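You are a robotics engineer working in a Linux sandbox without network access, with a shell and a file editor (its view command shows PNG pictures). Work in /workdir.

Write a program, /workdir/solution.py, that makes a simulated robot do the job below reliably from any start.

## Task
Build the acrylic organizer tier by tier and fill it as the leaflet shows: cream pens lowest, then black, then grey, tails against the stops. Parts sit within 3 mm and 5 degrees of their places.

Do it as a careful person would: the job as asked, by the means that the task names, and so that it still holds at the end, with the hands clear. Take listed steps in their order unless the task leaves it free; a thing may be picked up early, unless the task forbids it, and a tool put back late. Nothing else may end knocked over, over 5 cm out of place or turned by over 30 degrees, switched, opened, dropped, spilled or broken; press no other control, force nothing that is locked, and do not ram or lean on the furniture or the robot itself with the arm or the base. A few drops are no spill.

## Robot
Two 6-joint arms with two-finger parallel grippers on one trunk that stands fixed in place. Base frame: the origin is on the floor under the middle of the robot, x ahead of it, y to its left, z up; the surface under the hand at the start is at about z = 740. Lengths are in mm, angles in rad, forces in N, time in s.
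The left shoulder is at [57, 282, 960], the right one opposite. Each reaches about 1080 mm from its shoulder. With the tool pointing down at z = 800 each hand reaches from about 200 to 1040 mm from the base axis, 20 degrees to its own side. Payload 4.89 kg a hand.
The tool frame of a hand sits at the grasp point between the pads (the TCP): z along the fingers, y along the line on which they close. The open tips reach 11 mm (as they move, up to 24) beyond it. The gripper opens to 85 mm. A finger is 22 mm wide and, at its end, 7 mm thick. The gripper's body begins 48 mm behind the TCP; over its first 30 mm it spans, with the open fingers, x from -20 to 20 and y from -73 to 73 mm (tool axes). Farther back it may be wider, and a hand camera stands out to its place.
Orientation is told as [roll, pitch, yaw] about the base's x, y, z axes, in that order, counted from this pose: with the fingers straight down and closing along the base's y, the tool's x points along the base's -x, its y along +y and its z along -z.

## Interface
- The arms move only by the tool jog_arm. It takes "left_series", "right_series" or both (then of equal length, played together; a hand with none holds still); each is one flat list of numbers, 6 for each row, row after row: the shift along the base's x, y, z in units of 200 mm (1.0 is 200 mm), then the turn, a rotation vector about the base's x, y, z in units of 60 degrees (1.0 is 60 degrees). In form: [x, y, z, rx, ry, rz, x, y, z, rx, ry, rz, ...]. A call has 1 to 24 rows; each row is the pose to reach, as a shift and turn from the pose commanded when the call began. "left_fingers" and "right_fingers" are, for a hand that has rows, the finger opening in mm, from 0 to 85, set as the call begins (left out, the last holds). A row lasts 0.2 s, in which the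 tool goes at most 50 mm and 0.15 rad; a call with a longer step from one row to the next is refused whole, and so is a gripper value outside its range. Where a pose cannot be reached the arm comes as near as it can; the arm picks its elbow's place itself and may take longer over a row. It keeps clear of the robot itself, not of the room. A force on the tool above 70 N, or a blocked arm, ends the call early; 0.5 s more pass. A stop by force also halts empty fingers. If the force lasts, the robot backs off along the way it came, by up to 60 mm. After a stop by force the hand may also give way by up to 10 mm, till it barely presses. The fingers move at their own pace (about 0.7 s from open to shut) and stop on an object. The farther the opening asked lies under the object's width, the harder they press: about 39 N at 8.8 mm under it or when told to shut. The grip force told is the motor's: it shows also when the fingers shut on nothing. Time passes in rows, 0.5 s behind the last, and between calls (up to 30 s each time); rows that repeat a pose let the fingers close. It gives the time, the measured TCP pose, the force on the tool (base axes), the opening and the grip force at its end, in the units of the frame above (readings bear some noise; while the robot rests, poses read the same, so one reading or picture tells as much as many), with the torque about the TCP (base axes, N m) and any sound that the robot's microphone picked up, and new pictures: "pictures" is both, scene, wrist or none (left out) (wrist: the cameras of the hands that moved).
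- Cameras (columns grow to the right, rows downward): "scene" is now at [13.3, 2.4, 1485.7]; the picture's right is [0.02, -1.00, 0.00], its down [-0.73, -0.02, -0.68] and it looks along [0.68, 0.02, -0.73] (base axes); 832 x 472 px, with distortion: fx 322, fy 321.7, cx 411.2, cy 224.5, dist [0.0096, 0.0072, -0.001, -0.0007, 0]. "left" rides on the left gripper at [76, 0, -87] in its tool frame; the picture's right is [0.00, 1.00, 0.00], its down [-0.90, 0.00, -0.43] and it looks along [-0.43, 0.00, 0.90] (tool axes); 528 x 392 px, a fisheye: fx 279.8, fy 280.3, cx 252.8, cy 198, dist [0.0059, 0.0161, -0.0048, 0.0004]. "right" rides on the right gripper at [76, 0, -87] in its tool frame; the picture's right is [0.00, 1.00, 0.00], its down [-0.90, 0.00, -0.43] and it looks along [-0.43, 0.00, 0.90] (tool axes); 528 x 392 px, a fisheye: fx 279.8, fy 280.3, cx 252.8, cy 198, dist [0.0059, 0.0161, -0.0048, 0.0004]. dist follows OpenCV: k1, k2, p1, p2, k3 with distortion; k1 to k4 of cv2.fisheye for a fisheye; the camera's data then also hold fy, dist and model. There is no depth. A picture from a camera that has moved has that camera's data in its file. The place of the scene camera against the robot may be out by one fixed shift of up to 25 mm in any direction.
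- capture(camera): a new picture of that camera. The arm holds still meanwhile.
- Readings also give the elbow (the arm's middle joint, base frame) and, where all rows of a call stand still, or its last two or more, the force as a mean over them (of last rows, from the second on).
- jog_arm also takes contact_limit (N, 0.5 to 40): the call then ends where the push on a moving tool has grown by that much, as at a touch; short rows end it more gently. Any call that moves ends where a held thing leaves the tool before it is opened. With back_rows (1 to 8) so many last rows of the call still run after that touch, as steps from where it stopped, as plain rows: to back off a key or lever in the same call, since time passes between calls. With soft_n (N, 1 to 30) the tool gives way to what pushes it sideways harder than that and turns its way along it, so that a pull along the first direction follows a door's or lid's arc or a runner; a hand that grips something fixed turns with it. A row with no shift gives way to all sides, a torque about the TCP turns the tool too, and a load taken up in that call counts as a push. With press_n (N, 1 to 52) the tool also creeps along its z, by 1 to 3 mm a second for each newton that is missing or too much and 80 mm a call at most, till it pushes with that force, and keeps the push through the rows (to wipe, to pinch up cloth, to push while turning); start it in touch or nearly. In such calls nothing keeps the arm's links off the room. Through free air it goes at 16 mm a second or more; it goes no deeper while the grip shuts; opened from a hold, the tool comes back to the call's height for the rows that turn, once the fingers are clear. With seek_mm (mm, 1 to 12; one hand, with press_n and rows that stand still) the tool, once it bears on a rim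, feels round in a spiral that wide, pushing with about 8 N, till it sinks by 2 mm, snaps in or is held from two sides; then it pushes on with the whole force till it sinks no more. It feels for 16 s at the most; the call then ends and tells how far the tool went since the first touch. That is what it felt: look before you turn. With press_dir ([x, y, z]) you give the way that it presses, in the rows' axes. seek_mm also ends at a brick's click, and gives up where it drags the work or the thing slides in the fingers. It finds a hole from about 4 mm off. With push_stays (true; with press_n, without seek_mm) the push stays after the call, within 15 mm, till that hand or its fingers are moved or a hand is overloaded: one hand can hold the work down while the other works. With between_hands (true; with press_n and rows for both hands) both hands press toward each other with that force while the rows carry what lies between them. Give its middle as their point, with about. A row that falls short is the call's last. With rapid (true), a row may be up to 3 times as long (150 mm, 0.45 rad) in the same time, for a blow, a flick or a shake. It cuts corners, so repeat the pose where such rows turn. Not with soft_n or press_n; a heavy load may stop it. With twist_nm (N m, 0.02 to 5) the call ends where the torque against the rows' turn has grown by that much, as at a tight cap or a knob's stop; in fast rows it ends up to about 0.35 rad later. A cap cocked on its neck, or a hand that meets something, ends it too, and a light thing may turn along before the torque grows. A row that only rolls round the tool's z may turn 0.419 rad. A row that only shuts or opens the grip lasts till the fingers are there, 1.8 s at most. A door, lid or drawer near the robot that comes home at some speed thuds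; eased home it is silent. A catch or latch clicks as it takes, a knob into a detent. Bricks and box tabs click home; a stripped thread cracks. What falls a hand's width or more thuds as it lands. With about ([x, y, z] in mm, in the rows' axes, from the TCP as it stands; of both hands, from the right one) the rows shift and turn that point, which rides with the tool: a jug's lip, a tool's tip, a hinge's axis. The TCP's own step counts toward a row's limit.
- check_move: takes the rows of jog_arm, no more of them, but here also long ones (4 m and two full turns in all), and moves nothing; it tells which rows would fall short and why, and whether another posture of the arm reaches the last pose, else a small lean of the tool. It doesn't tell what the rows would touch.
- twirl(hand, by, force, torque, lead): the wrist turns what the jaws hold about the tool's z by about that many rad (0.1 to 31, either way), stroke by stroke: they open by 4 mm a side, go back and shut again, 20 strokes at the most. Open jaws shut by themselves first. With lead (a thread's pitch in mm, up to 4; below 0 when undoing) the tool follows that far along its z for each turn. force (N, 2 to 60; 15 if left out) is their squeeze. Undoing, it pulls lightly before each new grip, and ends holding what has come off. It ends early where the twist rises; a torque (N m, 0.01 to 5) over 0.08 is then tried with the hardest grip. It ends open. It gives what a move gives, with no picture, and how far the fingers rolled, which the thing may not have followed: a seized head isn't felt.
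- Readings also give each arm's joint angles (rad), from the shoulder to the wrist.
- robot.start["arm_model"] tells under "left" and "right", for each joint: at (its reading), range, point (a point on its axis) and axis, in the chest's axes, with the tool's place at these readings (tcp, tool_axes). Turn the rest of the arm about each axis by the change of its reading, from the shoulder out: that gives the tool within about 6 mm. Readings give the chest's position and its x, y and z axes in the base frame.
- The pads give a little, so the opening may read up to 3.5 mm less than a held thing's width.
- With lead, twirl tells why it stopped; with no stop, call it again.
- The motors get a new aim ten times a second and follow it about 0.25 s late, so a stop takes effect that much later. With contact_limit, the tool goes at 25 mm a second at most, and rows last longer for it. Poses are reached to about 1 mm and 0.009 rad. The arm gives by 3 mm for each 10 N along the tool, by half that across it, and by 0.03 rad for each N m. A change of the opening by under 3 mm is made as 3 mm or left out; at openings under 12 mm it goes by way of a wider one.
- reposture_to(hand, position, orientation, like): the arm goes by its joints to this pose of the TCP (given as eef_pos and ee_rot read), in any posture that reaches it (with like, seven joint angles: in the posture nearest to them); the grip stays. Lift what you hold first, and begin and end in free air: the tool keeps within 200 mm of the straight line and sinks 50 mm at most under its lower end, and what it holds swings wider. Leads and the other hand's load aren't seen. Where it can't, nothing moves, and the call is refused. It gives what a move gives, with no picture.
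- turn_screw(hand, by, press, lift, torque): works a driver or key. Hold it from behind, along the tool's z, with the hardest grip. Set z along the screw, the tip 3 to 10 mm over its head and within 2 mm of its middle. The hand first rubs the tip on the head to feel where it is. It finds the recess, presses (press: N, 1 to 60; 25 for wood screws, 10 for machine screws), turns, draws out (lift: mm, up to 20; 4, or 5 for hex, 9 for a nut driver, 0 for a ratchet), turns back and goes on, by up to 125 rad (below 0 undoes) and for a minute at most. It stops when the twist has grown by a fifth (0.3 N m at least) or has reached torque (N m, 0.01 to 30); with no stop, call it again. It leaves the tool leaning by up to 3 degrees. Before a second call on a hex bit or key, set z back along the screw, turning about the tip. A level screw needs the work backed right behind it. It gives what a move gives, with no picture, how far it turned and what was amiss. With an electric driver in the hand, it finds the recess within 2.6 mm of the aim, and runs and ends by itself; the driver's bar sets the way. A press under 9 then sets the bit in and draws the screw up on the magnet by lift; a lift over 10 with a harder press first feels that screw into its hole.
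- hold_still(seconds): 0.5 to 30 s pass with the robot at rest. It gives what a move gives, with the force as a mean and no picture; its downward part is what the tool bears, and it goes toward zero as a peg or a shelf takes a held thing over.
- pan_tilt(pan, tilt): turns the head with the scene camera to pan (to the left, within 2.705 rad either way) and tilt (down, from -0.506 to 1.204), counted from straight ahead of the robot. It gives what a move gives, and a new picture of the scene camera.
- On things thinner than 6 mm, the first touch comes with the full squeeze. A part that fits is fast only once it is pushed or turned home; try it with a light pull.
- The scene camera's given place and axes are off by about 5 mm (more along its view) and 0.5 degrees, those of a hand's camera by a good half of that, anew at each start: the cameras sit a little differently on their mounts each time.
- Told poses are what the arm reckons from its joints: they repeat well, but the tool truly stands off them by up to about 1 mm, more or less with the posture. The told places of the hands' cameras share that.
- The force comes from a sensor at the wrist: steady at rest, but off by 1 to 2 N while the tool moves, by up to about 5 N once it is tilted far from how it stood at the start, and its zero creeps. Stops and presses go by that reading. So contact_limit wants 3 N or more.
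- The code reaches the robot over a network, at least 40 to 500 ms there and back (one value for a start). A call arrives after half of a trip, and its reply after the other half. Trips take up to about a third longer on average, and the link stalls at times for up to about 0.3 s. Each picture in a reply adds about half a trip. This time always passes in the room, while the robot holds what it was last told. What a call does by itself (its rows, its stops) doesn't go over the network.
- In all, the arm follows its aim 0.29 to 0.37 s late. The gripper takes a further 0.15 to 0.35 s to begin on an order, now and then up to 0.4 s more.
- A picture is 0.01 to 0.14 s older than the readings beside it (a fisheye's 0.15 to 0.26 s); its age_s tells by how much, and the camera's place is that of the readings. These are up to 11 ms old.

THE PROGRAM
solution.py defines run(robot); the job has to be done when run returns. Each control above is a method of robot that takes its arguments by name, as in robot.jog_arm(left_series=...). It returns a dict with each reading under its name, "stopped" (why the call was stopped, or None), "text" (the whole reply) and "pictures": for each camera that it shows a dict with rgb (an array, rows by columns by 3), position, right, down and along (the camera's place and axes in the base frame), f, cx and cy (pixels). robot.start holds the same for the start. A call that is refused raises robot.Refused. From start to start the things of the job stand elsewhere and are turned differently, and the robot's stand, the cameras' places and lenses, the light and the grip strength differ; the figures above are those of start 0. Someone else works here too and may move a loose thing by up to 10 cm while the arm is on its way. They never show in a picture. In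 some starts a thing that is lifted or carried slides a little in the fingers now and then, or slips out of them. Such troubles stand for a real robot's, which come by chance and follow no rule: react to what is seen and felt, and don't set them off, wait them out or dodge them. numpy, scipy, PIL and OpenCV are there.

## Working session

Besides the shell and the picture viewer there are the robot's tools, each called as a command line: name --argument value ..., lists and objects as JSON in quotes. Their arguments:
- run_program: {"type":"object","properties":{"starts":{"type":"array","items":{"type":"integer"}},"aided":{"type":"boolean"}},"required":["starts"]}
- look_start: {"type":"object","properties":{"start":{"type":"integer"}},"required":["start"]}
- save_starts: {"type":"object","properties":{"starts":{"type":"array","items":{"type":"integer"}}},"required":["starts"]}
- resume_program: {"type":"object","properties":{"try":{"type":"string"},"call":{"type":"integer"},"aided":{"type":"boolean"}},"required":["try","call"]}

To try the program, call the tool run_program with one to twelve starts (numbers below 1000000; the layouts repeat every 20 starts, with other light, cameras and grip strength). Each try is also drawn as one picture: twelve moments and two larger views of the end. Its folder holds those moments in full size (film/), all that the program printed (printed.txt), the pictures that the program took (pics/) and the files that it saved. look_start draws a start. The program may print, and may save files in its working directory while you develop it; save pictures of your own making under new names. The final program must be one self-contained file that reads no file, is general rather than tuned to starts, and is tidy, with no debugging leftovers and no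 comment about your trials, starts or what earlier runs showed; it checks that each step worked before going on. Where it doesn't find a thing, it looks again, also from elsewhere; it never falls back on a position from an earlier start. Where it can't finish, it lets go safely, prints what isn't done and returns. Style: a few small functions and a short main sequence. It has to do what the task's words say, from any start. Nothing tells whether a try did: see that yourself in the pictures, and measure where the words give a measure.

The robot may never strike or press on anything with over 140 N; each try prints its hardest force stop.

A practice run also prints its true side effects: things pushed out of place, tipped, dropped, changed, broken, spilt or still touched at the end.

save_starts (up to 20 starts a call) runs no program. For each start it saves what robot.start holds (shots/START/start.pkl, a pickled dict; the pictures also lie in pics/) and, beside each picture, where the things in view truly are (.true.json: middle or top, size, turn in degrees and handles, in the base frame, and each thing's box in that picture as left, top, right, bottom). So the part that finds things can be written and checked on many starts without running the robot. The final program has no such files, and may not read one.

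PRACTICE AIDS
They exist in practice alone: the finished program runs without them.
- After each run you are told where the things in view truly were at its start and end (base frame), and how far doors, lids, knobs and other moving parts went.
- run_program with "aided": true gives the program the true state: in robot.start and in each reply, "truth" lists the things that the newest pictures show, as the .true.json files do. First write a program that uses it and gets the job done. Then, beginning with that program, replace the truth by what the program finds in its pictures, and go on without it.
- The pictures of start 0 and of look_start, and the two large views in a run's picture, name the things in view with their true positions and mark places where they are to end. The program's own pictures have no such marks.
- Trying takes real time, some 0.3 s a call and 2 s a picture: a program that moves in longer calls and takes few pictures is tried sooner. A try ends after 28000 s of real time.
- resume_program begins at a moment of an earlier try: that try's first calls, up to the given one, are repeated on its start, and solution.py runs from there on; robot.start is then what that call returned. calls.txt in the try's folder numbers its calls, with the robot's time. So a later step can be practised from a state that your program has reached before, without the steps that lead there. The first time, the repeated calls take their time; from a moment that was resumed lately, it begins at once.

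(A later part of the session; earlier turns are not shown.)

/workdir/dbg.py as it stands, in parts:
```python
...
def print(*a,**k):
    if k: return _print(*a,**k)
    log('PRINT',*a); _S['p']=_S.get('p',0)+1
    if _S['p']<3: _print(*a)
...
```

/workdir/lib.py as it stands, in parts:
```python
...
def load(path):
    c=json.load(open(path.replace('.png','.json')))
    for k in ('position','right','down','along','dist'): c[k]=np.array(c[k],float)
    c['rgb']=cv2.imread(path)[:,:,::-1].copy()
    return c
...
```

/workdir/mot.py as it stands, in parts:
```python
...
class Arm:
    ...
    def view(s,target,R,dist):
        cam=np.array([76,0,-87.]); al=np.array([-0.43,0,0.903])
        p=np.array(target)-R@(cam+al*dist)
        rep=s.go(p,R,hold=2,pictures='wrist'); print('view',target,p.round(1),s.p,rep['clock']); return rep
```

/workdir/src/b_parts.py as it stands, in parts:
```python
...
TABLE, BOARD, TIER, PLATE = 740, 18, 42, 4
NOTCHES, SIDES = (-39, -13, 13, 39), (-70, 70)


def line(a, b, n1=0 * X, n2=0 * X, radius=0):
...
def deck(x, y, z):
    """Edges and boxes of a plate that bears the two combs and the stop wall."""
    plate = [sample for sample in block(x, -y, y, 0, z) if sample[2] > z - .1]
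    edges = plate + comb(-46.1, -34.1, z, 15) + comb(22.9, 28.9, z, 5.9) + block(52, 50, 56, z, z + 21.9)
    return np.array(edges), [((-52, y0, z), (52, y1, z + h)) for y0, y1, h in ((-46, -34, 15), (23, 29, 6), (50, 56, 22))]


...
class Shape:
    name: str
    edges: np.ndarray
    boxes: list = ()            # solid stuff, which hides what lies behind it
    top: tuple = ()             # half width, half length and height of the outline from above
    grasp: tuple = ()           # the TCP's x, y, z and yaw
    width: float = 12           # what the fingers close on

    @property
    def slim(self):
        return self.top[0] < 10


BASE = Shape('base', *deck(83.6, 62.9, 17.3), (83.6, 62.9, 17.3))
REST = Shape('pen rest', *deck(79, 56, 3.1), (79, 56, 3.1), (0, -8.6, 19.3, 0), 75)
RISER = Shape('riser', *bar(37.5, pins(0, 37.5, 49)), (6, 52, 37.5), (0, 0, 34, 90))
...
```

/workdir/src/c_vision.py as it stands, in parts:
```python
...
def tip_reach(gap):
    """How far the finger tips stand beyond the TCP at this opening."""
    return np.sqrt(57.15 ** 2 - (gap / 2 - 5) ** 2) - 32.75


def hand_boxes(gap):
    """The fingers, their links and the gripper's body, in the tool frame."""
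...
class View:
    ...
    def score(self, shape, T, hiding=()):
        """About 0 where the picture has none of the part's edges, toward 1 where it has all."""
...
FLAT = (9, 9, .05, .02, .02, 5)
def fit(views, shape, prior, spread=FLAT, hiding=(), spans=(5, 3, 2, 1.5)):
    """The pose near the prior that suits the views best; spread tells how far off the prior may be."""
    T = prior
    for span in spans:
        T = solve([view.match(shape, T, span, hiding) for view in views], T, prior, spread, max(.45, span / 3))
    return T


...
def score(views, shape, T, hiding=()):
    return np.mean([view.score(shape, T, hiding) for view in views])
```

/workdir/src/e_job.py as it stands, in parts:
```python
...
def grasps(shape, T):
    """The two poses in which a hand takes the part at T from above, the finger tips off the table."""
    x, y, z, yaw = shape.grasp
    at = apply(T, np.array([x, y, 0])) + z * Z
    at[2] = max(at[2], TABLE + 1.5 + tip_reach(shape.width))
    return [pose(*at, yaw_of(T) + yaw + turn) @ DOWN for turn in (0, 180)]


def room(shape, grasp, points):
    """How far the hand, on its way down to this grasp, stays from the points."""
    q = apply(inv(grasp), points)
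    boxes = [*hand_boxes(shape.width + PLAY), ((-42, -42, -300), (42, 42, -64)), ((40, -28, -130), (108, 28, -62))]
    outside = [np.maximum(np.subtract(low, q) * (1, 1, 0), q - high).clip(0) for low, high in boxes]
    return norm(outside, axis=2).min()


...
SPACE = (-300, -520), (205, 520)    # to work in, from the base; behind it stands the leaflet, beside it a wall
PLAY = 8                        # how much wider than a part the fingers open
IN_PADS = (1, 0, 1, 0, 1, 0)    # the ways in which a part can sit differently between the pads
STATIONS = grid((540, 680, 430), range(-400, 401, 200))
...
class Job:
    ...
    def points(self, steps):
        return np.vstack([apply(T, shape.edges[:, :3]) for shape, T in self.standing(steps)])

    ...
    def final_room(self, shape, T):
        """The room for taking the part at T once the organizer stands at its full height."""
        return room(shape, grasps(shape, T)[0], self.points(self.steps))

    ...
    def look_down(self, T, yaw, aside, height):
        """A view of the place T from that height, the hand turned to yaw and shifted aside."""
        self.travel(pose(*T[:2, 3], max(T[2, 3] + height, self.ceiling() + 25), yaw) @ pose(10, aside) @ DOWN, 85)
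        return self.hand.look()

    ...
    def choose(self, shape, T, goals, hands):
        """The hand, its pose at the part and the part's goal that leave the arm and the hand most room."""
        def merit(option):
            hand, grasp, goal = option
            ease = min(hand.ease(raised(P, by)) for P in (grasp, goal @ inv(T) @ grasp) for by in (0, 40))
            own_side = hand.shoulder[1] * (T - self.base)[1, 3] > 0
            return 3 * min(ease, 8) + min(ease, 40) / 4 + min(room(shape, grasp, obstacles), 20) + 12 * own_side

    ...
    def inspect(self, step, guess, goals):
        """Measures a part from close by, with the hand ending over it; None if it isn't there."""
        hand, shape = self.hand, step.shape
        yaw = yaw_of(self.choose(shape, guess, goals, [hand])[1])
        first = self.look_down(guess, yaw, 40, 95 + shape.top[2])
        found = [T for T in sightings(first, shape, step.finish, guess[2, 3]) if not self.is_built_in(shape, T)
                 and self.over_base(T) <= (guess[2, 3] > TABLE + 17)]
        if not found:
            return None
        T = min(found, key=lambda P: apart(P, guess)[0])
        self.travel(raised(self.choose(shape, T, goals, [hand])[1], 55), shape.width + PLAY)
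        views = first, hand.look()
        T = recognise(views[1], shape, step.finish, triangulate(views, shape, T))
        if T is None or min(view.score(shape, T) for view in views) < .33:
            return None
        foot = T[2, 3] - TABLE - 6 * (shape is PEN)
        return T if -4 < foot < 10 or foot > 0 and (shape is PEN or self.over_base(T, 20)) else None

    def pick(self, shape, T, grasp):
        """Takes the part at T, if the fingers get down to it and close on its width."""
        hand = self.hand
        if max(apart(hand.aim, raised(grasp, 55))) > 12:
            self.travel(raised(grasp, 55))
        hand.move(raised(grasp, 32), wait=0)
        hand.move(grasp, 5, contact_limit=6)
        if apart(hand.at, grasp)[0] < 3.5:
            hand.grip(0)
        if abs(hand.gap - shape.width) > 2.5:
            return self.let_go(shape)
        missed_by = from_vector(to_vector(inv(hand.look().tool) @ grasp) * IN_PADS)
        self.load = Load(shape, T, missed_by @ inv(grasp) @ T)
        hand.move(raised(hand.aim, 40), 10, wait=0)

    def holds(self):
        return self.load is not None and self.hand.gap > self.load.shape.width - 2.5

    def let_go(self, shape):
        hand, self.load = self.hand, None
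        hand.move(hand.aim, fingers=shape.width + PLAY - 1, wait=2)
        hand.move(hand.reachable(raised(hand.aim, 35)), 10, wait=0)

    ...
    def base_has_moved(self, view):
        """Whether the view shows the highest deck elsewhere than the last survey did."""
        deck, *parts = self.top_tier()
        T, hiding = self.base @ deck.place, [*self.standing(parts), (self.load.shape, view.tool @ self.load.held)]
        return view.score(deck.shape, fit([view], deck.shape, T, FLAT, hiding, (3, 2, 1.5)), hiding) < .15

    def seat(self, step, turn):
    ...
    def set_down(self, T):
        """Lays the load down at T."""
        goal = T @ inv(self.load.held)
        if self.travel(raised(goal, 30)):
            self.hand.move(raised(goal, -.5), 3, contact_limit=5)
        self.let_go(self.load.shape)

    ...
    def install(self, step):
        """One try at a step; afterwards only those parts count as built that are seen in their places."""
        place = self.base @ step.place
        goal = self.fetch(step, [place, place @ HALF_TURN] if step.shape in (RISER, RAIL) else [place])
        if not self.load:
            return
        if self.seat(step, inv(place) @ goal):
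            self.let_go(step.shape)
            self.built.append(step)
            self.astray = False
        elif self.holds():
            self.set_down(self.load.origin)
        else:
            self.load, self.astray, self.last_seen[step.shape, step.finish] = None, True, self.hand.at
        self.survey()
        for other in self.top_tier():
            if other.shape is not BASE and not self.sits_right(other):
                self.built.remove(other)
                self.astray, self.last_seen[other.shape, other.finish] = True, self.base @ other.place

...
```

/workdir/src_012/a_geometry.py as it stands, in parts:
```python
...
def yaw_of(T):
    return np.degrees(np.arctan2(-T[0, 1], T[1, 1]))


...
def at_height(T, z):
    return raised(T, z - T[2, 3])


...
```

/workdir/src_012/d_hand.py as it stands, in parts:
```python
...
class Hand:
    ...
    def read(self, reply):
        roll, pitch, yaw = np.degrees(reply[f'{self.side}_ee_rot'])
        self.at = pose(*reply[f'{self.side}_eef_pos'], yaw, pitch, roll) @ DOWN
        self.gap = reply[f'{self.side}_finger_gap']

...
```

```bash
cd /workdir; cat dbg.py; cat summ.py; ls runs/014_start3010; sed -n 1,400p runs/014_start3010/log.txt | cut -c1-170 | grep -n -A30 "s6 " | head -90
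```

```text
# ======================= debug wrapper =======================
import pickle as _pk, time as _tm, functools as _ft, traceback as _tb
_LOG=open('log.txt','w'); _S={'n':0,'clock':0,'views':[],'known':{},'t0':_tm.time(),'on':False,'stops':0,'truth':None}
def fmt(T): return None if T is None else ' '.join('%.1f'%x for x in np.r_[T[:3,3], Rotation.from_matrix(T[:3,:3]).as_euler('xyz',degrees=True)])
def log(*a): print('%4d %5.0f'%(_S['n'],_S['clock']),*a,file=_LOG,flush=True)
class _Robot:
    def __init__(s,r): s.r=r; s.start=r.start; s.Refused=r.Refused; s.watch(r.start.get('truth')); _S['on']=True
    def watch(s,truth):
        for t in truth or []:
            k=_S['known'].setdefault(t['name'],[])
            if not any(norm(np.subtract(t['centre'],c))<3.5 for c in k):
                k.append(t['centre'])
                if _S['on']: log('      TRUTH',t['name'],t['centre'],t['yaw'],t['tilt'])
    def __getattr__(s,name):
        def call(**kw):
            rep=getattr(s.r,name)(**kw); _S['n']+=1; _S['clock']=rep.get('clock',_S['clock'])
            if name=='capture': s.watch(rep.get('truth')); _S['truth']=rep.get('truth')
            side='left' if 'left_series' in kw else 'right'
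            if rep.get('stopped'): _S['stops']+=1
            if rep.get('stopped') and (_S['stops']<3 or 'as much as was asked' not in rep['stopped']): log('   STOP','touch' if 'as much as was asked' in rep['stopped'] else '!!!'+rep['stopped'][:140],rep.get(side+'_eef_pos'),rep.get(side+'_finger_gap'),rep.get(side+'_ft_force'))
            for k in rep:
                if 'out of reach' in k or 'sound' in k or 'heard' in k: log('   NOTE',k,rep[k])
            return rep
        return call
def _wrap(cls,name,after):
    f=getattr(cls,name)
    def g(self,*a,**k):
        r=f(self,*a,**k)
        try: after(self,r,*a,**k)
        except Exception: log('DBGERR',_tb.format_exc()[-300:])
        return r
    setattr(cls,name,g)
def _look(h,v):
    v.id=len(_S['views']); _S['views'].append(dict(side=h.side,gap=h.gap,correction=h.correction,bracket=h.bracket,call=_S['n'],told=v.told,truth=_S['truth'])); _pk.dump(_S['views'],open('views.pkl','wb'))
_wrap(Hand,'look',_look)
_wrap(Job,'find_base',lambda j,r:log('BASE',fmt(j.base)))
_wrap(Job,'calibrate',lambda j,r,h:log('CALIB',h.side,fmt(j.base),'|',fmt(h.correction)))
def _sv(j,r):
    d,*p=j.top_tier(); log('  survey',j.hand.side[0],'v',[v.id for v in j.views],fmt(j.base),[round(v.score(d.shape,j.base@d.place,j.standing(p)),2) for v in j.views])
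_wrap(Job,'survey',_sv)
def _sr(j,r,step):
    if r and step is not j.built[-1]: return
    shape=step.shape; place,others=j.base@step.place,j.standing(j.top_tier(),but=step)
    T=max([fit(j.views,shape,place@pose(y=y),(4,4,3,2,.01 if shape is PEN else 2,3),others) for y in ((1,-3,-7) if shape is PEN else (0,))],key=lambda P:score(j.views,shape,P,others))
    log('  sits' if r else '  !!!SITS NOT',j.steps.index(step),step.shape.name,fmt(inv(place)@T),[round(v.score(step.shape,T,others),2) for v in j.views])
_wrap(Job,'sits_right',_sr)
_wrap(Job,'loose_parts',lambda j,r,v,step:log('  loose v',v.id,j.hand.side[0],'astray'*int(j.astray),[(int(T[0,3]),int(T[1,3]),int(T[2,3]),round(v.score(step.shape,T),2)) for T in r]))
_tri=triangulate
def triangulate(views,shape,T):
    P=_tri(views,shape,T); log('  tri v',[v.id for v in views],fmt(P),[round(v.score(shape,P),2) for v in views]); return P
_wrap(Job,'inspect',lambda j,r,step,g,goals:r is None and log('  !!!REJECT',fmt(g)))
_wrap(Job,'pick',lambda j,r,shape,T,G:log('  pick' if j.load else '  !!!PICK FAILED',j.hand.side[0],j.hand.gap,fmt(j.load and j.load.held)))
def _bm(j,r,view):
    W=view.tool@j.load.held
    tr=[t for t in _S['truth'] or [] if norm(np.subtract(t['centre'],W[:3,3]))<35 and t['centre'][2]>W[2,3]-14]
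    log('  inhand v',view.id,'px 0 true',[(np.round(apply(inv(W),np.array(t['centre'],float)),1).tolist(),t['tilt']) for t in tr])
    d,*p=j.top_tier(); T,h=j.base@d.place,j.standing(p)+[(j.load.shape,W)]; log('  hover' if not r else '  !!!BASE MOVED',len(view.outline(d.shape,T,h)[0]),round(view.score(d.shape,T,h),2))
_wrap(Job,'base_has_moved',_bm)
_wrap(Job,'seat',lambda j,r,step,turn:log('  seat' if r else '  !!!SEAT FAILED',fmt(inv(j.base@step.place@turn)@j.hand.at@j.load.held),j.hand.gap,'stops',_S['stops']))
_wrap(Job,'slide',lambda j,r:log('  slide',r,'z',j.hand.at[2,3]))
_wrap(Job,'set_down',lambda j,r,T:log('  set_down',fmt(T)))
_wrap(Job,'free_spot',lambda j,r,v,sh,T:log('  free_spot v',v.id,fmt(r)))
_inst=Job.install
def _install(j,step):
    _S['stops']=0; log('STEP',j.steps.index(step),step.finish,step.shape.name,'real %d'%(_tm.time()-_S['t0'])); return _inst(j,step)
Job.install=_install
_print=print
def print(*a,**k):
    if k: return _print(*a,**k)
    log('PRINT',*a); _S['p']=_S.get('p',0)+1
    if _S['p']<3: _print(*a)
def _final(robot):
    tr=robot.capture(camera='scene').get('truth')
    if not tr: return
    b=[t for t in tr if t['name']=='organizer base'][0]; B=pose(*b['centre'][:2],740,b['yaw']); o=[]
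    for t in tr:
        q=apply(inv(B),np.array(t['centre'],float)); o.append((round(q[2]),t['name'].split()[-1 if 'acr' in t['name'] else 0][:4],round(q[0],1),round(q[1],1),round(wrap(t['yaw']-b['yaw'])),t['tilt']))
    log('FINAL',' '.join('%s(%.1f,%.1f,%d;%d,%d)'%(n,x,y,z,a,t) for z,n,x,y,a,t in sorted(o)))
_run=run
def run(robot):
    try: _run(_Robot(robot))
    except Exception: log(_tb.format_exc()); _print('CRASH see log')
    try: _final(robot)
    except Exception: log('DBGERR',_tb.format_exc()[-300:])
    log('END real %d'%(_tm.time()-_S['t0']))
import sys,glob,re
NOM={'pen':0,'riser':24.5,'pen rest':12,'rail':0}
for d in sorted(glob.glob('runs/%s_*'%sys.argv[1])):
    try: L=open(d+'/log.txt').read().split('\n')
    except Exception as e: print(d,'no log'); continue
    steps=[l for l in L if ' STEP ' in l]; print('==',d[5:],'installs',len(steps),[l[5:] for l in L if 'END real' in l]); cur=''; n=0
    for l in L:
        m=re.search(r'STEP (\d+) \w+ (.*) real',l)
        if m: cur,name=m.group(1),m.group(2)
        out=None
        if 'inhand' in l and cur:
            m=re.search(r'px (\S+) true \[\(\[(.*?)\], (\d+)\)',l)
            if m:
                x,y,z=map(float,m.group(2).split(',')); t=int(m.group(3))
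                if abs(z-NOM[name])>2.1 or abs(y)>2.3 or (2.5<t<79) or 86<t and name=='pen' and 0: out='slide %s px %s true %s tilt %d'%(name,m.group(1),(x,y,round(z-NOM[name],1)),t)
        elif '!!!' in l or 'TRUTH' in l and cur=='' or 'DBGERR' in l or 'Error' in l or 'PRINT St' in l or 'NOTE' in l: out=' '.join(l[10:].split())[:int(sys.argv[2]) if len(sys.argv)>2 else 110]
        elif ' seat ' in l and not l.endswith(('stops 0','stops 1')): out=l[10:].strip()
        if out and 'TRUTH' not in out:
            n+=1
            if n<14: print('  ',l[:4],'s'+cur,out)
    nd=sum('Not done' in l for l in L)
    if nd: print('   NOT DONE',nd)
    for l in L:
        if 'FINAL' in l:
            bad=[]
            for n,x,y,z,a,t in re.findall(r'(\w+)\((\S+?),(\S+?),(\S+?);(\S+?),(\S+?)\)',l):
                x,y,z,a,t=map(float,(x,y,z,a,t))
                if n in('sign','tech','call'): e=(min(abs(x-k) for k in(-39,-13,13,39)),abs(y+19.6),abs(z-{'sign':36,'tech':78,'call':120}[n]),abs(t-82))
                elif n=='rise': e=(abs(abs(x)-70),abs(y),min(abs(z-43),abs(z-85)),t)
                elif n=='rest': e=(abs(x),abs(y),min(abs(z-69),abs(z-111)),t)
                else: continue
                if max(e)>2.1: bad.append((n,x,y,z,a,t))
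            print('   final off:',bad[:6])
calls.txt
film
film.png
log.txt
pics
printed.txt
solution.py
views.pkl
```

```bash
cd /workdir; grep -E " s1[234] " runs/014_start3004/log.txt | cut -c1-190 | head -80; tail -30 runs/014_start3004/log.txt | cut -c1-190
```

```text
 663  1338   tri v [186, 187] 404.3 -382.3 754.7 -0.7 -0.0 -91.0 [0.77, 0.79]
 668  1346   pick r 12.1 7.9 0.0 18.0 179.2 0.0 -90.0
 672  1352   inhand v 189 px 0 true []
 672  1352   hover 357 0.05
 675  1358   seat 0.4 0.3 0.7 -0.1 -0.1 0.1 11.7 stops 0
 682  1366   survey r v [190, 191] 460.9 -29.6 740.2 -0.0 0.0 -34.3 [0.55, 0.5]
 682  1366   sits 17 pen 0.1 0.6 -0.1 0.6 0.0 -0.0 [0.77, 0.73]
 682  1366 STEP 18 wood rail real 2017
 686  1374   loose v 192 l  [(562, 144, 743, 0.8), (422, 449, 743, 0.76)]
 690  1382   survey l v [193, 194] 462.0 -30.1 740.2 -0.0 0.0 -34.0 [0.48, 0.45]
 695  1393   tri v [195, 196] 563.5 145.5 744.0 -0.2 0.2 89.8 [0.84, 0.83]
 700  1400   pick l 12.1 -0.2 0.0 30.0 179.8 -0.2 90.0
 704  1407   inhand v 198 px 0 true []
 704  1407   hover 491 0.57
 706  1413    STOP touch [403.5, 7.5, 872.4] 12.1 [0.3, 0.4, 1.6]
 706  1413   seat 0.6 -1.7 0.1 -0.2 -0.2 0.1 12.1 stops 1
 713  1421   survey l v [199, 200] 461.6 -30.0 740.2 -0.0 0.0 -34.0 [0.56, 0.55]
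 713  1421   sits 18 rail 0.6 -0.3 0.3 -0.4 0.5 0.0 [0.77, 0.87]
 713  1421 STEP 19 wood rail real 2046
 715  1426   loose v 201 l  [(424, 449, 743, 0.8)]
 721  1444   tri v [202, 203] 424.3 453.9 741.0 -0.0 -0.5 89.6 [0.87, 0.87]
 726  1451   pick l 12.1 -0.1 0.0 30.1 -179.8 0.5 -90.0
 730  1458   inhand v 205 px 0 true []
 730  1458   hover 369 0.45
 732  1464    STOP touch [519.6, -69.9, 872.7] 12.1 [0.2, 0.5, 1.6]
 732  1464   seat 0.2 -0.7 0.4 -0.2 -0.2 0.1 12.1 stops 1
 739  1472   survey l v [206, 207] 461.7 -30.1 740.2 -0.0 0.0 -34.0 [0.52, 0.48]
 739  1472   sits 19 rail 0.6 0.1 -0.9 -0.0 -0.4 -0.1 [0.75, 0.89]
 741  1477 FINAL orga(0.0,0.0,20;0,0) sign(-39.0,-19.1,36;-180,82) sign(-13.5,-21.2,37;-176,82) sign(12.6,-20.5,37;-176,82) rise(-70.5,0.7,43;-180,0) rise(69.9,0.1,43;-180,0) rest(-0.6,0.8,6
 741  1477 END real 2076
```

```bash
cd /workdir; awk '/STEP 6 /,0' runs/014_start3010/log.txt | cut -c1-170 | head -48; echo ...; awk '/STEP 12 /,0' runs/014_start3010/log.txt | cut -c1-170 | head -70
```

```text
 202   407 STEP 6 acrylic pen rest real 850
 204   410   loose v 60 l  [(612, 373, 744, 0.49), (477, 392, 744, 0.39)]
 209   420   tri v [61, 62] 613.2 372.0 744.8 0.3 0.5 -97.1 [0.75, 0.71]
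 214   428   pick l 74.9 0.1 8.6 19.5 -179.7 -0.7 180.0
 216   432    STOP !!!stopped in row 12 (left hand): the held thing left the tool; the commanded pose is now the measured one [504.1, 117.5, 850.8] 24.4 [0.2, 0.1, 1.0]
 216   432   !!!SEAT FAILED 35.9 57.5 35.3 0.3 0.0 -20.5 24.4 stops 1
 218   433       TRUTH acrylic riser [464.0, 293.0, 770.0] -92.0 14
 218   433       TRUTH acrylic riser [603.0, 296.0, 750.0] 84.0 90
 218   433       TRUTH acrylic pen rest [535.0, 223.0, 776.0] -7.0 20
 220   435   survey l v [64, 65] 478.0 64.4 740.1 0.0 -0.0 7.5 [0.61, 0.65]
 220   435   sits 5 riser -0.4 0.5 0.4 0.1 -0.1 0.3 [0.77, 0.72]
 220   435 STEP 6 acrylic pen rest real 886
 222   437   loose v 66 l astray [(476, 389, 744, 0.52)]
 227   449   tri v [67, 68] 478.2 389.2 744.9 0.2 0.1 -97.0 [0.76, 0.73]
 232   456   pick l 75.2 0.2 8.6 19.3 -179.8 0.1 180.0
 236   462       TRUTH acrylic pen rest [478.0, 64.0, 836.0] 7.0 0
 236   462   inhand v 70 px 0 true [([-1.0, -0.1, 12.1], 0)]
 236   462   hover 506 0.49
 238   468    STOP touch [479.7, 55.2, 816.2] 75.2 [0.1, -0.5, 0.5]
 238   468   seat 0.3 -0.7 0.8 0.1 -0.1 0.3 75.2 stops 1
 243   473       TRUTH acrylic pen rest [478.0, 64.0, 809.0] 7.0 0
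 245   474   survey l v [71, 72] 479.0 64.6 740.1 0.0 -0.0 7.4 [0.76, 0.76]
 245   474   sits 6 pen rest -0.2 -0.0 0.7 -0.1 0.0 -0.0 [0.76, 0.78]
 245   474 STEP 7 black pen real 934
 247   476   loose v 73 l  [(467, -198, 755, 0.76), (471, -310, 755, 0.63), (624, -304, 755, 0.29)]
 252   491   survey r v [74, 75] 477.1 64.3 740.1 0.0 -0.0 7.5 [0.74, 0.74]
 257   500   tri v [76, 77] 465.5 -197.3 754.7 -0.1 -0.0 -87.4 [0.78, 0.78]
 262   507   pick r 11.9 8.2 0.0 18.4 179.8 0.0 -90.0
 266   512       TRUTH technical pen [442.0, 39.0, 848.0] -172.0 82
 266   512   inhand v 79 px 0 true [([1.0, -0.6, 1.5], 82)]
 266   512   hover 454 0.7
 269   519   seat -0.1 0.1 0.3 -0.2 0.3 -0.1 11.6 stops 0
 274   524       TRUTH technical pen [442.0, 39.0, 818.0] -172.0 82
 276   526   survey r v [80, 81] 477.3 64.8 740.2 0.0 -0.0 7.5 [0.72, 0.76]
 276   526   sits 7 pen -0.1 0.4 0.8 -0.3 0.0 0.5 [0.76, 0.82]
 276   526 STEP 8 black pen real 999
 278   530   loose v 82 r  [(468, -309, 755, 0.78), (626, -303, 755, 0.62)]
 283   544   tri v [83, 84] 469.2 -310.3 755.2 -0.2 0.0 91.8 [0.79, 0.74]
 288   551   pick r 11.9 -7.6 0.0 17.6 179.9 -0.0 90.0
 292   556       TRUTH technical pen [468.0, 42.0, 848.0] -172.0 83
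 292   556   inhand v 86 px 0 true [([1.5, -1.2, 1.0], 83)]
 292   556   hover 641 0.7
 295   563   seat 0.0 0.4 0.1 0.1 0.1 0.1 11.6 stops 0
 300   568       TRUTH technical pen [466.0, 43.0, 818.0] -172.0 82
 302   570   survey r v [87, 88] 475.6 64.4 740.2 0.0 -0.0 7.4 [0.67, 0.67]
 302   570   sits 8 pen -0.6 0.9 0.0 1.1 0.0 -0.2 [0.88, 0.87]
 302   570 STEP 9 black pen real 1064
 304   574   loose v 89 r  [(625, -304, 755, 0.57)]
...
 385   714 STEP 12 acrylic riser real 1278
 387   718   loose v 112 l  []
 389   724   loose v 113 l  []
 391   731   loose v 114 l  []
 393   737   loose v 115 l  []
 395   743   loose v 116 l  []
 397   750   loose v 117 l  []
 399   756   loose v 118 l  []
 401   763   loose v 119 l  []
 403   769   loose v 120 l  []
 405   775   loose v 121 l  []
 408   785   loose v 122 r  []
 410   790   loose v 123 r  []
 412   796   loose v 124 r  []
 414   803   loose v 125 r  []
 416   808   loose v 126 r  []
 418   815   loose v 127 r  []
 418   815 PRINT Stopped: no loose acrylic riser was found.
 419   822 PRINT Not done: acrylic riser at [70.  0. 60.] on the base.
 419   822 PRINT Not done: acrylic pen rest at [ 0.  0. 98.] on the base.
 419   822 PRINT Not done: grey pen at [-39. -20. 120.] on the base.
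 419   822 PRINT Not done: grey pen at [-13. -20. 120.] on the base.
 419   822 PRINT Not done: grey pen at [ 13. -20. 120.] on the base.
 419   822 PRINT Not done: grey pen at [ 39. -20. 120.] on the base.
 419   822 PRINT Not done: wood rail at [-70.   0. 102.] on the base.
 419   822 PRINT Not done: wood rail at [ 70.   0. 102.] on the base.
 419   822 FINAL rise(153.3,214.9,10;73,90) call(-46.7,-314.7,16;85,90) orga(0.0,0.0,20;0,0) rest(76.9,150.7,36;-14,20) sign(-38.7,-19.4,36;-179,82) sign(-12.5,-19.6,36;-
 419   822 END real 1567
```

```bash
cd /workdir; awk '/STEP 13 /,/STEP 15 /' runs/014_start3004/log.txt | cut -c1-170 | head -100; grep FINAL runs/014_start3004/log.txt
```

```text
 413   893 STEP 13 acrylic pen rest real 1725
 415   898   loose v 120 l  [(563, 324, 744, 0.62)]
 420   909   tri v [121, 122] 563.4 325.8 744.4 0.2 0.1 -90.1 [0.67, 0.68]
 425   917   pick l 74.9 -0.2 8.6 19.5 -179.8 -0.2 180.0
 429   922       TRUTH acrylic pen rest [462.0, -32.0, 879.0] -34.0 0
 429   922   inhand v 124 px 0 true [([0.1, -0.8, 12.9], 0)]
 429   922   !!!BASE MOVED 493 0.1
 429   922   !!!SEAT FAILED 0.5 -0.7 28.0 0.2 -0.2 0.0 74.9 stops 0
 433   931    STOP touch [555.0, 325.8, 770.3] 74.9 [0.1, 0.2, 0.2]
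 435   934   set_down 563.4 325.8 744.4 0.2 0.1 -90.1
 440   941   survey l v [125, 126] 461.9 -30.7 740.2 0.0 0.0 -34.0 [0.51, 0.55]
 440   941   sits 12 riser 0.7 0.1 -0.3 -0.1 0.0 0.1 [0.72, 0.73]
 440   941 STEP 13 acrylic pen rest real 1767
 442   945   loose v 127 l  [(563, 326, 744, 0.49)]
 447   956   tri v [128, 129] 564.2 326.8 744.5 0.5 0.2 -90.0 [0.66, 0.67]
 452   964   pick l 74.9 0.2 8.6 19.7 -179.5 -0.3 180.0
 456   970   inhand v 131 px 0 true [([-0.0, 0.1, 12.9], 1)]
 456   970   !!!BASE MOVED 492 0.15
 456   970   !!!SEAT FAILED -0.1 -0.6 27.9 0.1 0.2 0.1 74.9 stops 0
 462   982   set_down 564.2 326.8 744.5 0.5 0.2 -90.0
 467   989   survey l v [132, 133] 462.0 -30.9 740.2 0.0 0.0 -34.0 [0.55, 0.56]
 467   989   sits 12 riser 0.7 0.0 -0.4 -0.2 0.1 0.0 [0.72, 0.74]
 467   989 STEP 13 acrylic pen rest real 1806
 469   993   loose v 134 l  [(564, 326, 743, 0.49)]
 474  1003   tri v [135, 136] 564.7 327.3 744.9 0.7 0.1 -90.1 [0.64, 0.67]
 479  1011   pick l 74.9 0.1 8.6 19.5 -179.3 -0.0 180.0
 483  1017   inhand v 138 px 0 true [([-0.3, -0.1, 12.1], 1)]
 483  1017   !!!BASE MOVED 492 0.16
 483  1017   !!!SEAT FAILED 0.0 -0.2 27.7 0.1 -0.0 0.0 74.9 stops 0
 489  1029   set_down 564.7 327.3 744.9 0.7 0.1 -90.1
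 494  1035   survey l v [139, 140] 462.0 -30.7 740.2 0.0 0.0 -34.0 [0.53, 0.55]
 494  1035   sits 12 riser 0.5 0.2 -0.1 -0.2 -0.1 0.1 [0.73, 0.76]
 494  1035 STEP 13 acrylic pen rest real 1834
 496  1039   loose v 141 l  [(564, 326, 743, 0.52)]
 501  1049   tri v [142, 143] 565.2 327.3 744.5 0.8 0.5 -90.0 [0.65, 0.65]
 506  1057   pick l 74.9 0.5 8.6 19.9 -179.2 -0.6 180.0
 510  1063       TRUTH acrylic pen rest [462.0, -31.0, 875.0] -34.0 1
 510  1063   inhand v 145 px 0 true [([0.0, 0.1, 9.0], 1)]
 510  1063   !!!BASE MOVED 492 0.16
 510  1063   !!!SEAT FAILED 0.2 -0.3 27.9 0.4 0.1 0.2 74.9 stops 0
 514  1072    STOP touch [557.0, 327.0, 768.2] 74.9 [-0.6, 0.7, 2.5]
 516  1075   set_down 565.2 327.3 744.5 0.8 0.5 -90.0
 519  1080       TRUTH acrylic pen rest [566.0, 327.0, 757.0] -90.0 0
 521  1082   survey l v [146, 147] 461.9 -30.8 740.2 0.0 0.0 -34.0 [0.54, 0.56]
 521  1082   sits 12 riser 1.2 -0.4 -1.3 -0.6 0.2 -0.2 [0.69, 0.73]
 521  1082 STEP 13 acrylic pen rest real 1858
 523  1086   loose v 148 l  [(565, 327, 744, 0.55)]
 528  1096   tri v [149, 150] 565.9 328.0 744.8 0.5 0.2 -90.0 [0.66, 0.67]
 533  1104   pick l 74.9 -0.2 8.6 19.6 -179.5 -0.3 180.0
 537  1109   inhand v 152 px 0 true [([0.5, -0.2, 12.9], 1)]
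 537  1109   !!!BASE MOVED 491 0.12
 537  1109   !!!SEAT FAILED 0.1 -1.0 27.7 -0.1 0.2 -0.2 74.9 stops 0
 543  1121   set_down 565.9 328.0 744.8 0.5 0.2 -90.0
 548  1128   survey l v [153, 154] 462.0 -30.9 740.2 0.0 0.0 -34.0 [0.54, 0.56]
 548  1128   sits 12 riser 0.2 0.4 0.2 0.2 -0.1 0.2 [0.72, 0.71]
 548  1128 STEP 13 acrylic pen rest real 1880
 550  1132   loose v 155 l  [(565, 328, 743, 0.51)]
 555  1142   tri v [156, 157] 566.2 328.6 744.6 0.5 0.1 -90.0 [0.65, 0.67]
 560  1150   pick l 74.9 -0.6 8.6 19.8 -179.5 -0.1 180.0
 564  1155   inhand v 159 px 0 true [([-0.1, 0.2, 13.2], 0)]
 564  1155   hover 490 0.16
 566  1161    STOP touch [457.4, -38.2, 858.1] 74.9 [0.0, -0.3, 2.4]
 566  1161   seat 0.8 -0.0 0.1 0.5 0.2 0.2 74.9 stops 1
 571  1166       TRUTH acrylic pen rest [463.0, -31.0, 851.0] -34.0 0
 573  1168   survey l v [160, 161] 462.8 -30.7 740.2 -0.0 0.0 -33.8 [0.6, 0.62]
 573  1168   sits 13 pen rest -0.0 -0.0 0.2 -0.3 -0.0 -0.0 [0.6, 0.62]
 573  1168 STEP 14 grey pen real 1902
 575  1170   loose v 162 l  [(404, -296, 755, 0.63)]
 580  1183   survey r v [163, 164] 461.8 -30.4 740.2 -0.0 0.0 -34.1 [0.41, 0.56]
 585  1192   tri v [165, 166] 405.2 -295.8 754.1 0.7 -0.0 -90.9 [0.73, 0.79]
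 590  1200   pick r 12.1 8.6 0.0 18.2 -179.4 0.0 -90.0
 594  1205       TRUTH calligraphy pen [419.0, -25.0, 891.0] 146.0 81
 594  1205   inhand v 168 px 0 true [([0.3, 0.0, 2.5], 81)]
 594  1205   hover 444 0.58
 597  1212   seat 0.5 0.8 0.4 0.0 -0.1 -0.2 11.7 stops 0
 602  1218       TRUTH calligraphy pen [420.0, -25.0, 860.0] 146.0 82
 604  1220   survey r v [169, 170] 462.1 -30.1 740.2 -0.0 0.0 -34.1 [0.64, 0.65]
 604  1220   sits 14 pen -0.4 1.8 -0.1 0.2 -0.0 0.0 [0.66, 0.78]
 604  1220 STEP 15 grey pen real 1927
 741  1477 FINAL orga(0.0,0.0,20;0,0) sign(-39.0,-19.1,36;-180,82) sign(-13.5,-21.2,37;-176,82) sign(12.6,-20.5,37;-176,82) rise(-70.5,0.7,43;-180,0) rise(69.9,0.1,43;-180,0) rest(-0.6,0.8,69;0,0) tech(-40.4,-18.8,78;-175,82) tech(-14.3,-18.1,78;-178,82) tech(12.0,-19.6,78;-177,82) tech(38.9,-18.4,78;179,82) rise(-71.3,0.2,85;-180,0) rise(69.3,0.9,85;-180,0) rest(-0.6,0.8,111;0,0) call(-40.1,-17.4,120;-180,82) call(38.1,-18.9,120;-180,82)
```

View /workdir/runs/014_start3010/film.png

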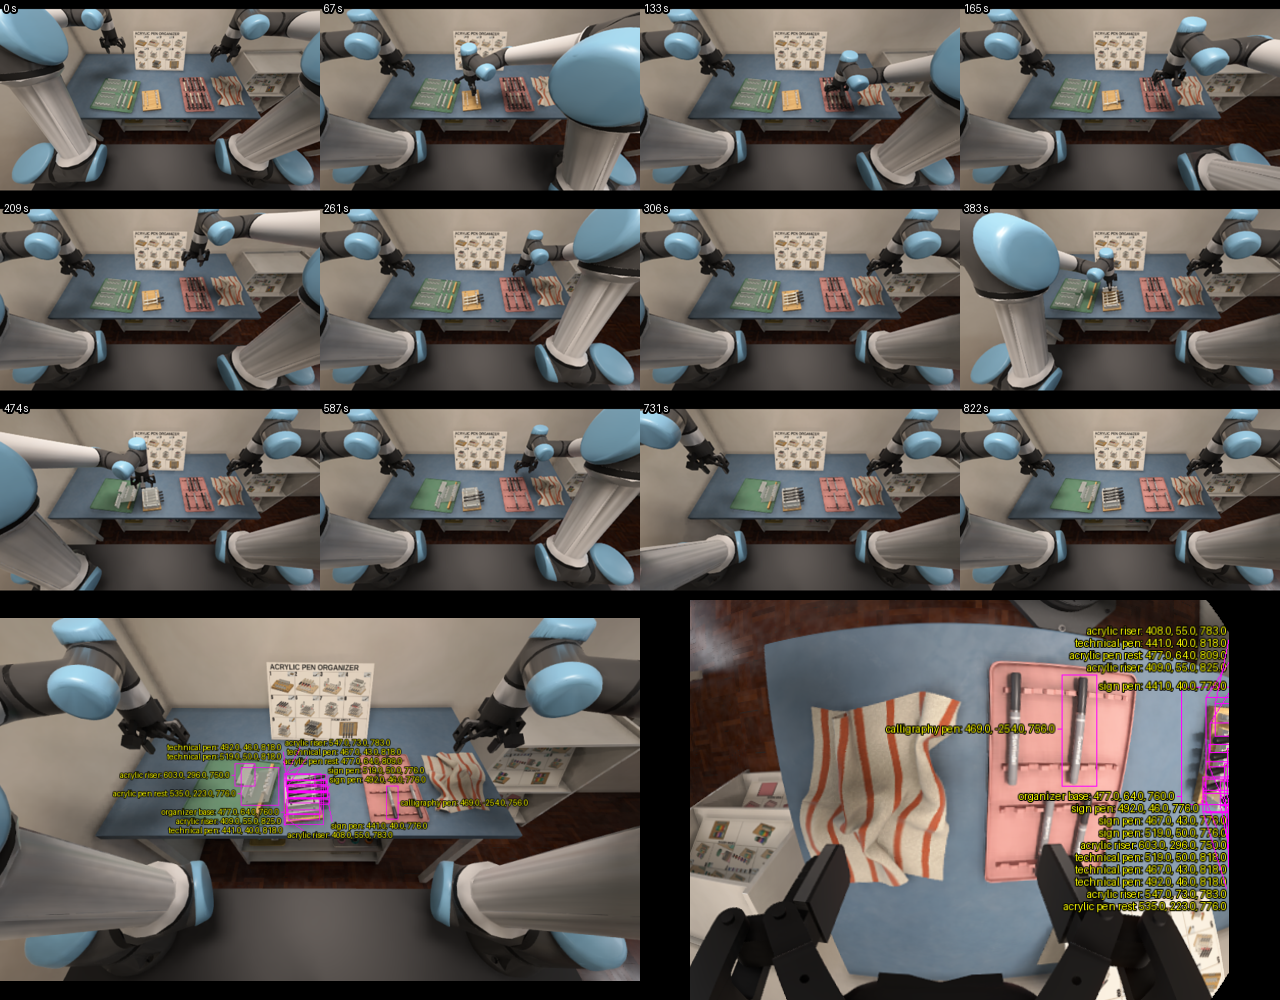

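```bash
cd /workdir; for b in 010 011 012 013 014; do python3 summ.py $b 2>/dev/null | grep -E "^==|slide (pen|riser|rail)|left the tool" | cut -c1-110 ; done | awk '/^==/{h=$2;next}{print h,$0}' | sed 's/px [^ ]* true//' | sort -k5,6 -s | cut -c1-120
```

```text
011_start526     537 s13 STOP !!!stopped in row 8 (left hand): the held thing left the tool; the commanded pose is now t
013_start2015     433 s13 STOP !!!stopped in row 2 (left hand): the held thing left the tool; the commanded pose is now 
013_start2016     175 s5 STOP !!!stopped in row 5 (left hand): the held thing left the tool; the commanded pose is now t
013_start2218     232 s6 STOP !!!stopped in row 5 (left hand): the held thing left the tool; the commanded pose is now t
014_start3005     390 s13 STOP !!!stopped in row 5 (left hand): the held thing left the tool; the commanded pose is now 
014_start3010     216 s6 STOP !!!stopped in row 12 (left hand): the held thing left the tool; the commanded pose is now 
013_start2015     307 s9 slide pen  (-0.1, 0.6, 3.8) tilt 84
011_start311     262 s8 slide pen  (-0.2, -1.0, 2.4) tilt 83
012_start1002     290 s9 slide pen  (-0.2, 2.2, 2.2) tilt 80
012_start1013     296 s9 slide pen  (-0.2, -1.0, 2.7) tilt 83
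011_start311     325 s10 slide pen  (-0.3, -1.5, 2.4) tilt 83
012_start1012     285 s9 slide pen  (-0.3, -1.3, 3.5) tilt 84
012_start1004     309 s10 slide pen  (-0.5, -1.5, 3.5) tilt 80
012_start1002     123 s3 slide pen  (-0.6, 2.8, -0.3) tilt 82
014_start3002     258 s7 slide pen  (-0.6, 0.7, 2.7) tilt 80
012_start1014     235 s7 slide pen  (-0.8, 0.4, 2.3) tilt 81
013_start2509     312 s8 slide pen  (-0.9, 1.9, 2.7) tilt 80
013_start2509     364 s10 slide pen  (-1.1, 0.1, 2.8) tilt 82
012_start1014     429 s14 slide pen  (-1.2, 0.7, 2.3) tilt 81
013_start2509     166 s3 slide pen  (-1.2, 2.6, 0.4) tilt 81
013_start2509     338 s9 slide pen  (-1.3, 3.4, 10.1) tilt 73
013_start2015     333 s10 slide pen  (-1.4, 1.6, 2.2) tilt 84
013_start2509     532 s16 slide pen  (-1.5, 1.3, 3.4) tilt 81
013_start2011     440 s14 slide pen  (0.1, 2.1, 2.9) tilt 81
014_start3011     350 s10 slide pen  (0.1, -0.4, 2.2) tilt 83
013_start2011     263 s8 slide pen  (0.2, 1.0, 3.5) tilt 84
014_start3005      69 s1 slide pen  (0.2, 2.6, -0.4) tilt 81
013_start2011     326 s10 slide pen  (0.3, 0.5, 3.8) tilt 83
014_start3004     594 s14 slide pen  (0.3, 0.0, 2.5) tilt 81
012_start1003     100 s2 slide pen  (0.4, 2.7, -0.1) tilt 82
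012_start1007     338 s10 slide pen  (0.5, -1.0, 4.7) tilt 85
014_start3011     576 s17 slide pen  (0.6, -4.2, -2.0) tilt 83
014_start3001     291 s9 slide pen  (0.8, 1.1, 2.3) tilt 81
012_start1004     283 s9 slide pen  (0.9, -1.5, 5.8) tilt 84
013_start2100     169 s3 slide pen  (1.0, 0.0, 4.0) tilt 83
013_start2006     319 s9 slide pen  (1.3, -0.9, 2.5) tilt 83
013_start2016     348 s9 slide pen  (1.6, -0.4, 3.3) tilt 84
014_start3008     265 s7 slide pen  (1.6, -0.4, 2.2) tilt 80
014_start3008     122 s2 slide pen  (1.7, -0.1, 2.6) tilt 83
013_start2015     418 s13 slide pen rest  (1.0, 0.5, -4.6) tilt 1
013_start2016     224 s6 slide pen rest  (-0.6, -0.2, -2.9) tilt 1
013_start2218     258 s6 slide pen rest  (1.1, -0.0, -5.1) tilt 1
013_start2303     297 s6 slide pen rest  (1.2, 1.0, -6.7) tilt 1
014_start3004     510 s13 slide pen rest  (0.0, 0.1, -3.0) tilt 1
014_start3008     179 s4 slide riser  (-0.1, -0.0, -5.9) tilt 0
013_start2509     397 s11 slide riser  (-0.5, -1.0, -2.9) tilt 0
011_start526     433 s12 slide riser  (-0.6, -0.4, -4.5) tilt 0
012_start1004     366 s12 slide riser  (-1.1, -0.9, -5.5) tilt 1
012_start1010     341 s11 slide riser  (-1.5, 0.8, -3.3) tilt 0
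013_start2303     271 s5 slide riser  (-28.4, -17.2, -34.5) tilt 82
011_start526     408 s11 slide riser  (0.0, 0.6, -2.8) tilt 0
014_start3005     177 s5 slide riser  (0.1, -1.2, -5.1) tilt 1
014_start3005     343 s11 slide riser  (0.2, -0.9, -12.8) tilt 1
012_start1001     381 s12 slide riser  (0.5, -1.1, -4.6) tilt 0
012_start1008     386 s11 slide riser  (0.5, 0.7, -11.3) tilt 0
014_start3004     378 s11 slide riser  (0.5, -0.6, -4.0) tilt 0
013_start2303     184 s5 slide riser  (0.6, -0.1, -4.0) tilt 0
013_start2218     416 s11 slide riser  (0.9, 0.4, -2.5) tilt 0
013_start2015     190 s5 slide riser  (1.0, 1.4, -4.6) tilt 0
012_start1008     177 s4 slide riser  (1.3, 0.3, -4.8) tilt 0
```

```bash
cd /workdir; rm -rf src_014; cp -r src src_014; python3 - <<'E'
import re
def sub(f,a,b,n=1):
    s=open(f).read(); assert s.count(a)>=1,(f,a); 
    if n: assert s.count(a)==n,(f,a,s.count(a))
    open(f,'w').write(s.replace(a,b))
b='src/b_parts.py'; e='src/e_job.py'
sub(b,"    width: float = 12           # what the fingers close on\n","")
sub(b,"(0, -8.6, 19.3, 0), 75)","(0, -40.1, 29.4, 0))")
sub(b,"NOTCHES, SIDES = (-39, -13, 13, 39), (-70, 70)\n","NOTCHES, SIDES = (-39, -13, 13, 39), (-70, 70)\nWIDTH = 12                      # of a pen, a riser, a rail and a rest's tall comb, by which they are held\n")
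sub(e,"tip_reach(shape.width)","tip_reach(WIDTH)")
sub(e,"def room(shape, grasp, points):","def room(grasp, points):")
sub(e,"hand_boxes(shape.width + PLAY)","hand_boxes(OPEN)")
sub(e,"PLAY = 8                        # how much wider than a part the fingers open\n","OPEN = WIDTH + 8                # the fingers' gap on the way down to a part\n")
sub(e,"room(shape, grasps(shape, T)[0], self.points(self.steps))","room(grasps(shape, T)[0], self.points(self.steps))")
sub(e,"room(shape, grasp, obstacles)","room(grasp, obstacles)")
sub(e,"""        yaw = yaw_of(self.choose(shape, guess, goals, [hand])[1])
        first = self.look_down(guess, yaw, 40, 95 + shape.top[2])
""","""        over = at_height(self.choose(shape, guess, goals, [hand])[1], guess[2, 3])
        first = self.look_down(over, yaw_of(over), 40, 95 + shape.top[2])
""")
sub(e,"55), shape.width + PLAY)","55), OPEN)")
sub(e,"abs(hand.gap - shape.width) > 2.5:\n            return self.let_go(shape)","abs(hand.gap - WIDTH) > 2.5:\n            return self.let_go()")
sub(e,"self.load.shape.width - 2.5","WIDTH - 2.5")
sub(e,"def let_go(self, shape):","def let_go(self):")
sub(e,"fingers=shape.width + PLAY - 1","fingers=OPEN - 1")
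sub(e,"self.let_go(self.load.shape)","self.let_go()")
sub(e,"self.let_go(step.shape)","self.let_go()")
s=open('dbg.py').read()
print(open('smoke.py').read()); print(open('mk.sh').read())
E
grep -n "width\|PLAY" src/*.py; cat rv.py off.py | head -60
```

```text
from o2 import *
v=mkview('shots/6/pics/000_left.png')
print('base',fmt(clearest(v,BASE,'wood',TABLE)))
for sh,f,z in ((RAIL,'wood',744),(RISER,'acrylic',744),(REST,'acrylic',744),(PEN,'black',756)):
    t=time.time(); print(sh.name,[(int(T[0,3]),int(T[1,3]),round(v.score(sh,T),2)) for T in sightings(v,sh,f,z)],round(time.time()-t,1))
import ast,builtins
tree=ast.parse(src); names={n.id for n in ast.walk(tree) if isinstance(n,ast.Name) and isinstance(n.ctx,ast.Load)}
defined={n.id for n in ast.walk(tree) if isinstance(n,ast.Name) and not isinstance(n.ctx,ast.Load)}|{a.arg for n in ast.walk(tree) if isinstance(n,ast.arguments) for a in n.args+n.kwonlyargs+[x for x in (n.vararg,n.kwarg) if x]}|{n.name for n in ast.walk(tree) if isinstance(n,(ast.FunctionDef,ast.ClassDef,ast.ExceptHandler))}
print('undefined',names-defined-set(dir(builtins))-{'np','cv2','inv','norm','Rotation','dataclass'},'unused',{n.name for n in ast.walk(tree) if isinstance(n,ast.FunctionDef)}-names-{n.attr for n in ast.walk(tree) if isinstance(n,ast.Attribute)})
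at={n.attr for n in ast.walk(tree) if isinstance(n,ast.Attribute) and isinstance(n.value,ast.Name) and n.value.id in('self','job','hand','view','load')}
st={n.attr for n in ast.walk(tree) if isinstance(n,ast.Attribute) and isinstance(n.ctx,ast.Store)}
print('attrs?',at-st-defined)

#!/bin/sh
cd /workdir
if [ "$1" = final ]; then cat src/[a-z]_*.py > solution.py; else cat src/[a-z]_*.py dbg.py $1 > solution.py; fi
python3 -c "import ast;ast.parse(open('solution.py').read())" && wc -l solution.py

src/b_parts.py:65:    top: tuple = ()             # half width, half length and height of the outline from above
src/e_job.py:259:        """Takes the part at T, if the fingers get down to it and close on its width."""
from o2 import *
_V={}
def rviews(run):
    if run not in _V: _V[run]=pickle.load(open(f'runs/{run}/views.pkl','rb'))
    return _V[run]
def rview(run,i,corr=None):
    d=rviews(run)[i]; h=FakeHand(d['gap'],d['correction'] if corr is None else corr); h.bracket=d['bracket']
    v=View(lib.load(sorted([f for f in glob.glob(f'runs/{run}/pics/*.png') if '/000_' not in f],key=lambda f:int(f.split('/')[-1].split('_')[0]))[i]),h); v.id=i; v.truth=d['truth']; return v
def P(x,y,z,r,p,yw): return pose(x,y,z,yw,p,r)
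import glob,json,pickle,time,re,sys
src=''.join(open(f).read() for f in sorted(glob.glob('/workdir/src/[a-z]_*.py')))
exec(compile(src,'core','exec'))
import lib
from mont import mont
def fmt(T): return np.round(np.r_[T[:3,3], Rotation.from_matrix(T[:3,:3]).as_euler('xyz',degrees=True)],2).tolist()
class FakeHand:
    def __init__(s,gap=85,corr=SAME): s.gap,s.correction,s.bracket=gap,corr,pose(76,0,-87,90,0,-25.5)
def mkview(path,gap=85,corr=SAME): return View(lib.load(path),FakeHand(gap,corr))
def corr_of(run,side):
    l=[x for x in open(run+'/printed.txt') if x.startswith('calib')][side=='right']; v=eval(l[l.rindex('['):]); return pose(*v[:3],v[5],v[4],v[3])
def draw(view,items,sc=2,mask=False):
    im=cv2.resize(view.picture['rgb'][:,:,::-1],None,fx=sc,fy=sc,interpolation=cv2.INTER_CUBIC)
    if mask: im[cv2.resize(view.free,None,fx=sc,fy=sc)==0]|=np.array([80,0,0],np.uint8)
    for it in items:
        shape,T,label=it[:3]; col=it[3] if len(it)>3 else (0,0,255)
        p,uv,n,_=view.outline(shape,T,[])
        for a in (uv+.5)*sc-.5: cv2.circle(im,tuple(np.rint(a*16).astype(int)),6,col,-1,cv2.LINE_AA,4)
        if label: cv2.putText(im,label,tuple(((view.project(T,np.zeros(3))+.5)*sc).astype(int)),0,.45,(0,255,255),1)
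    return im
```

```bash
cd /workdir; python3 - <<'E'
s=open('dbg.py').read()
a="round(view.score(d.shape,T,h),2))\n_wrap(Job,'base_has_moved',_bm)"
assert a in s
s=s.replace(a,"round(view.score(d.shape,fit([view],d.shape,T,FLAT,h,(3,2,1.5)),h),2),j.load.shape.name)\n_wrap(Job,'base_has_moved',_bm)")
open('dbg.py','w').write(s)
s=open('src/e_job.py').read()
a="        return view.score(deck.shape, fit([view], deck.shape, T, FLAT, hiding, (3, 2, 1.5)), hiding) < .15\n"
assert a in s
s=s.replace(a,"        return self.load.shape is not REST and view.score(deck.shape, fit([view], deck.shape, T, FLAT, hiding, (3, 2, 1.5)), hiding) < .15\n")
open('src/e_job.py','w').write(s)
E
./mk.sh; python3 smoke.py
```

```text
1014 solution.py
base [566.77, 161.95, 747.35, 0.31, -0.45, -89.42]
rail [(664, 296, 0.72), (525, 296, 0.61)] 2.8
riser [(665, 333, 0.74), (526, 369, 0.72), (665, 369, 0.7), (526, 333, 0.63)] 2.9
pen rest [(526, 478, 0.55), (664, 478, 0.54)] 1.7
pen [] 4.3
undefined set() unused {'run', '__init__'}
attrs? set()
```

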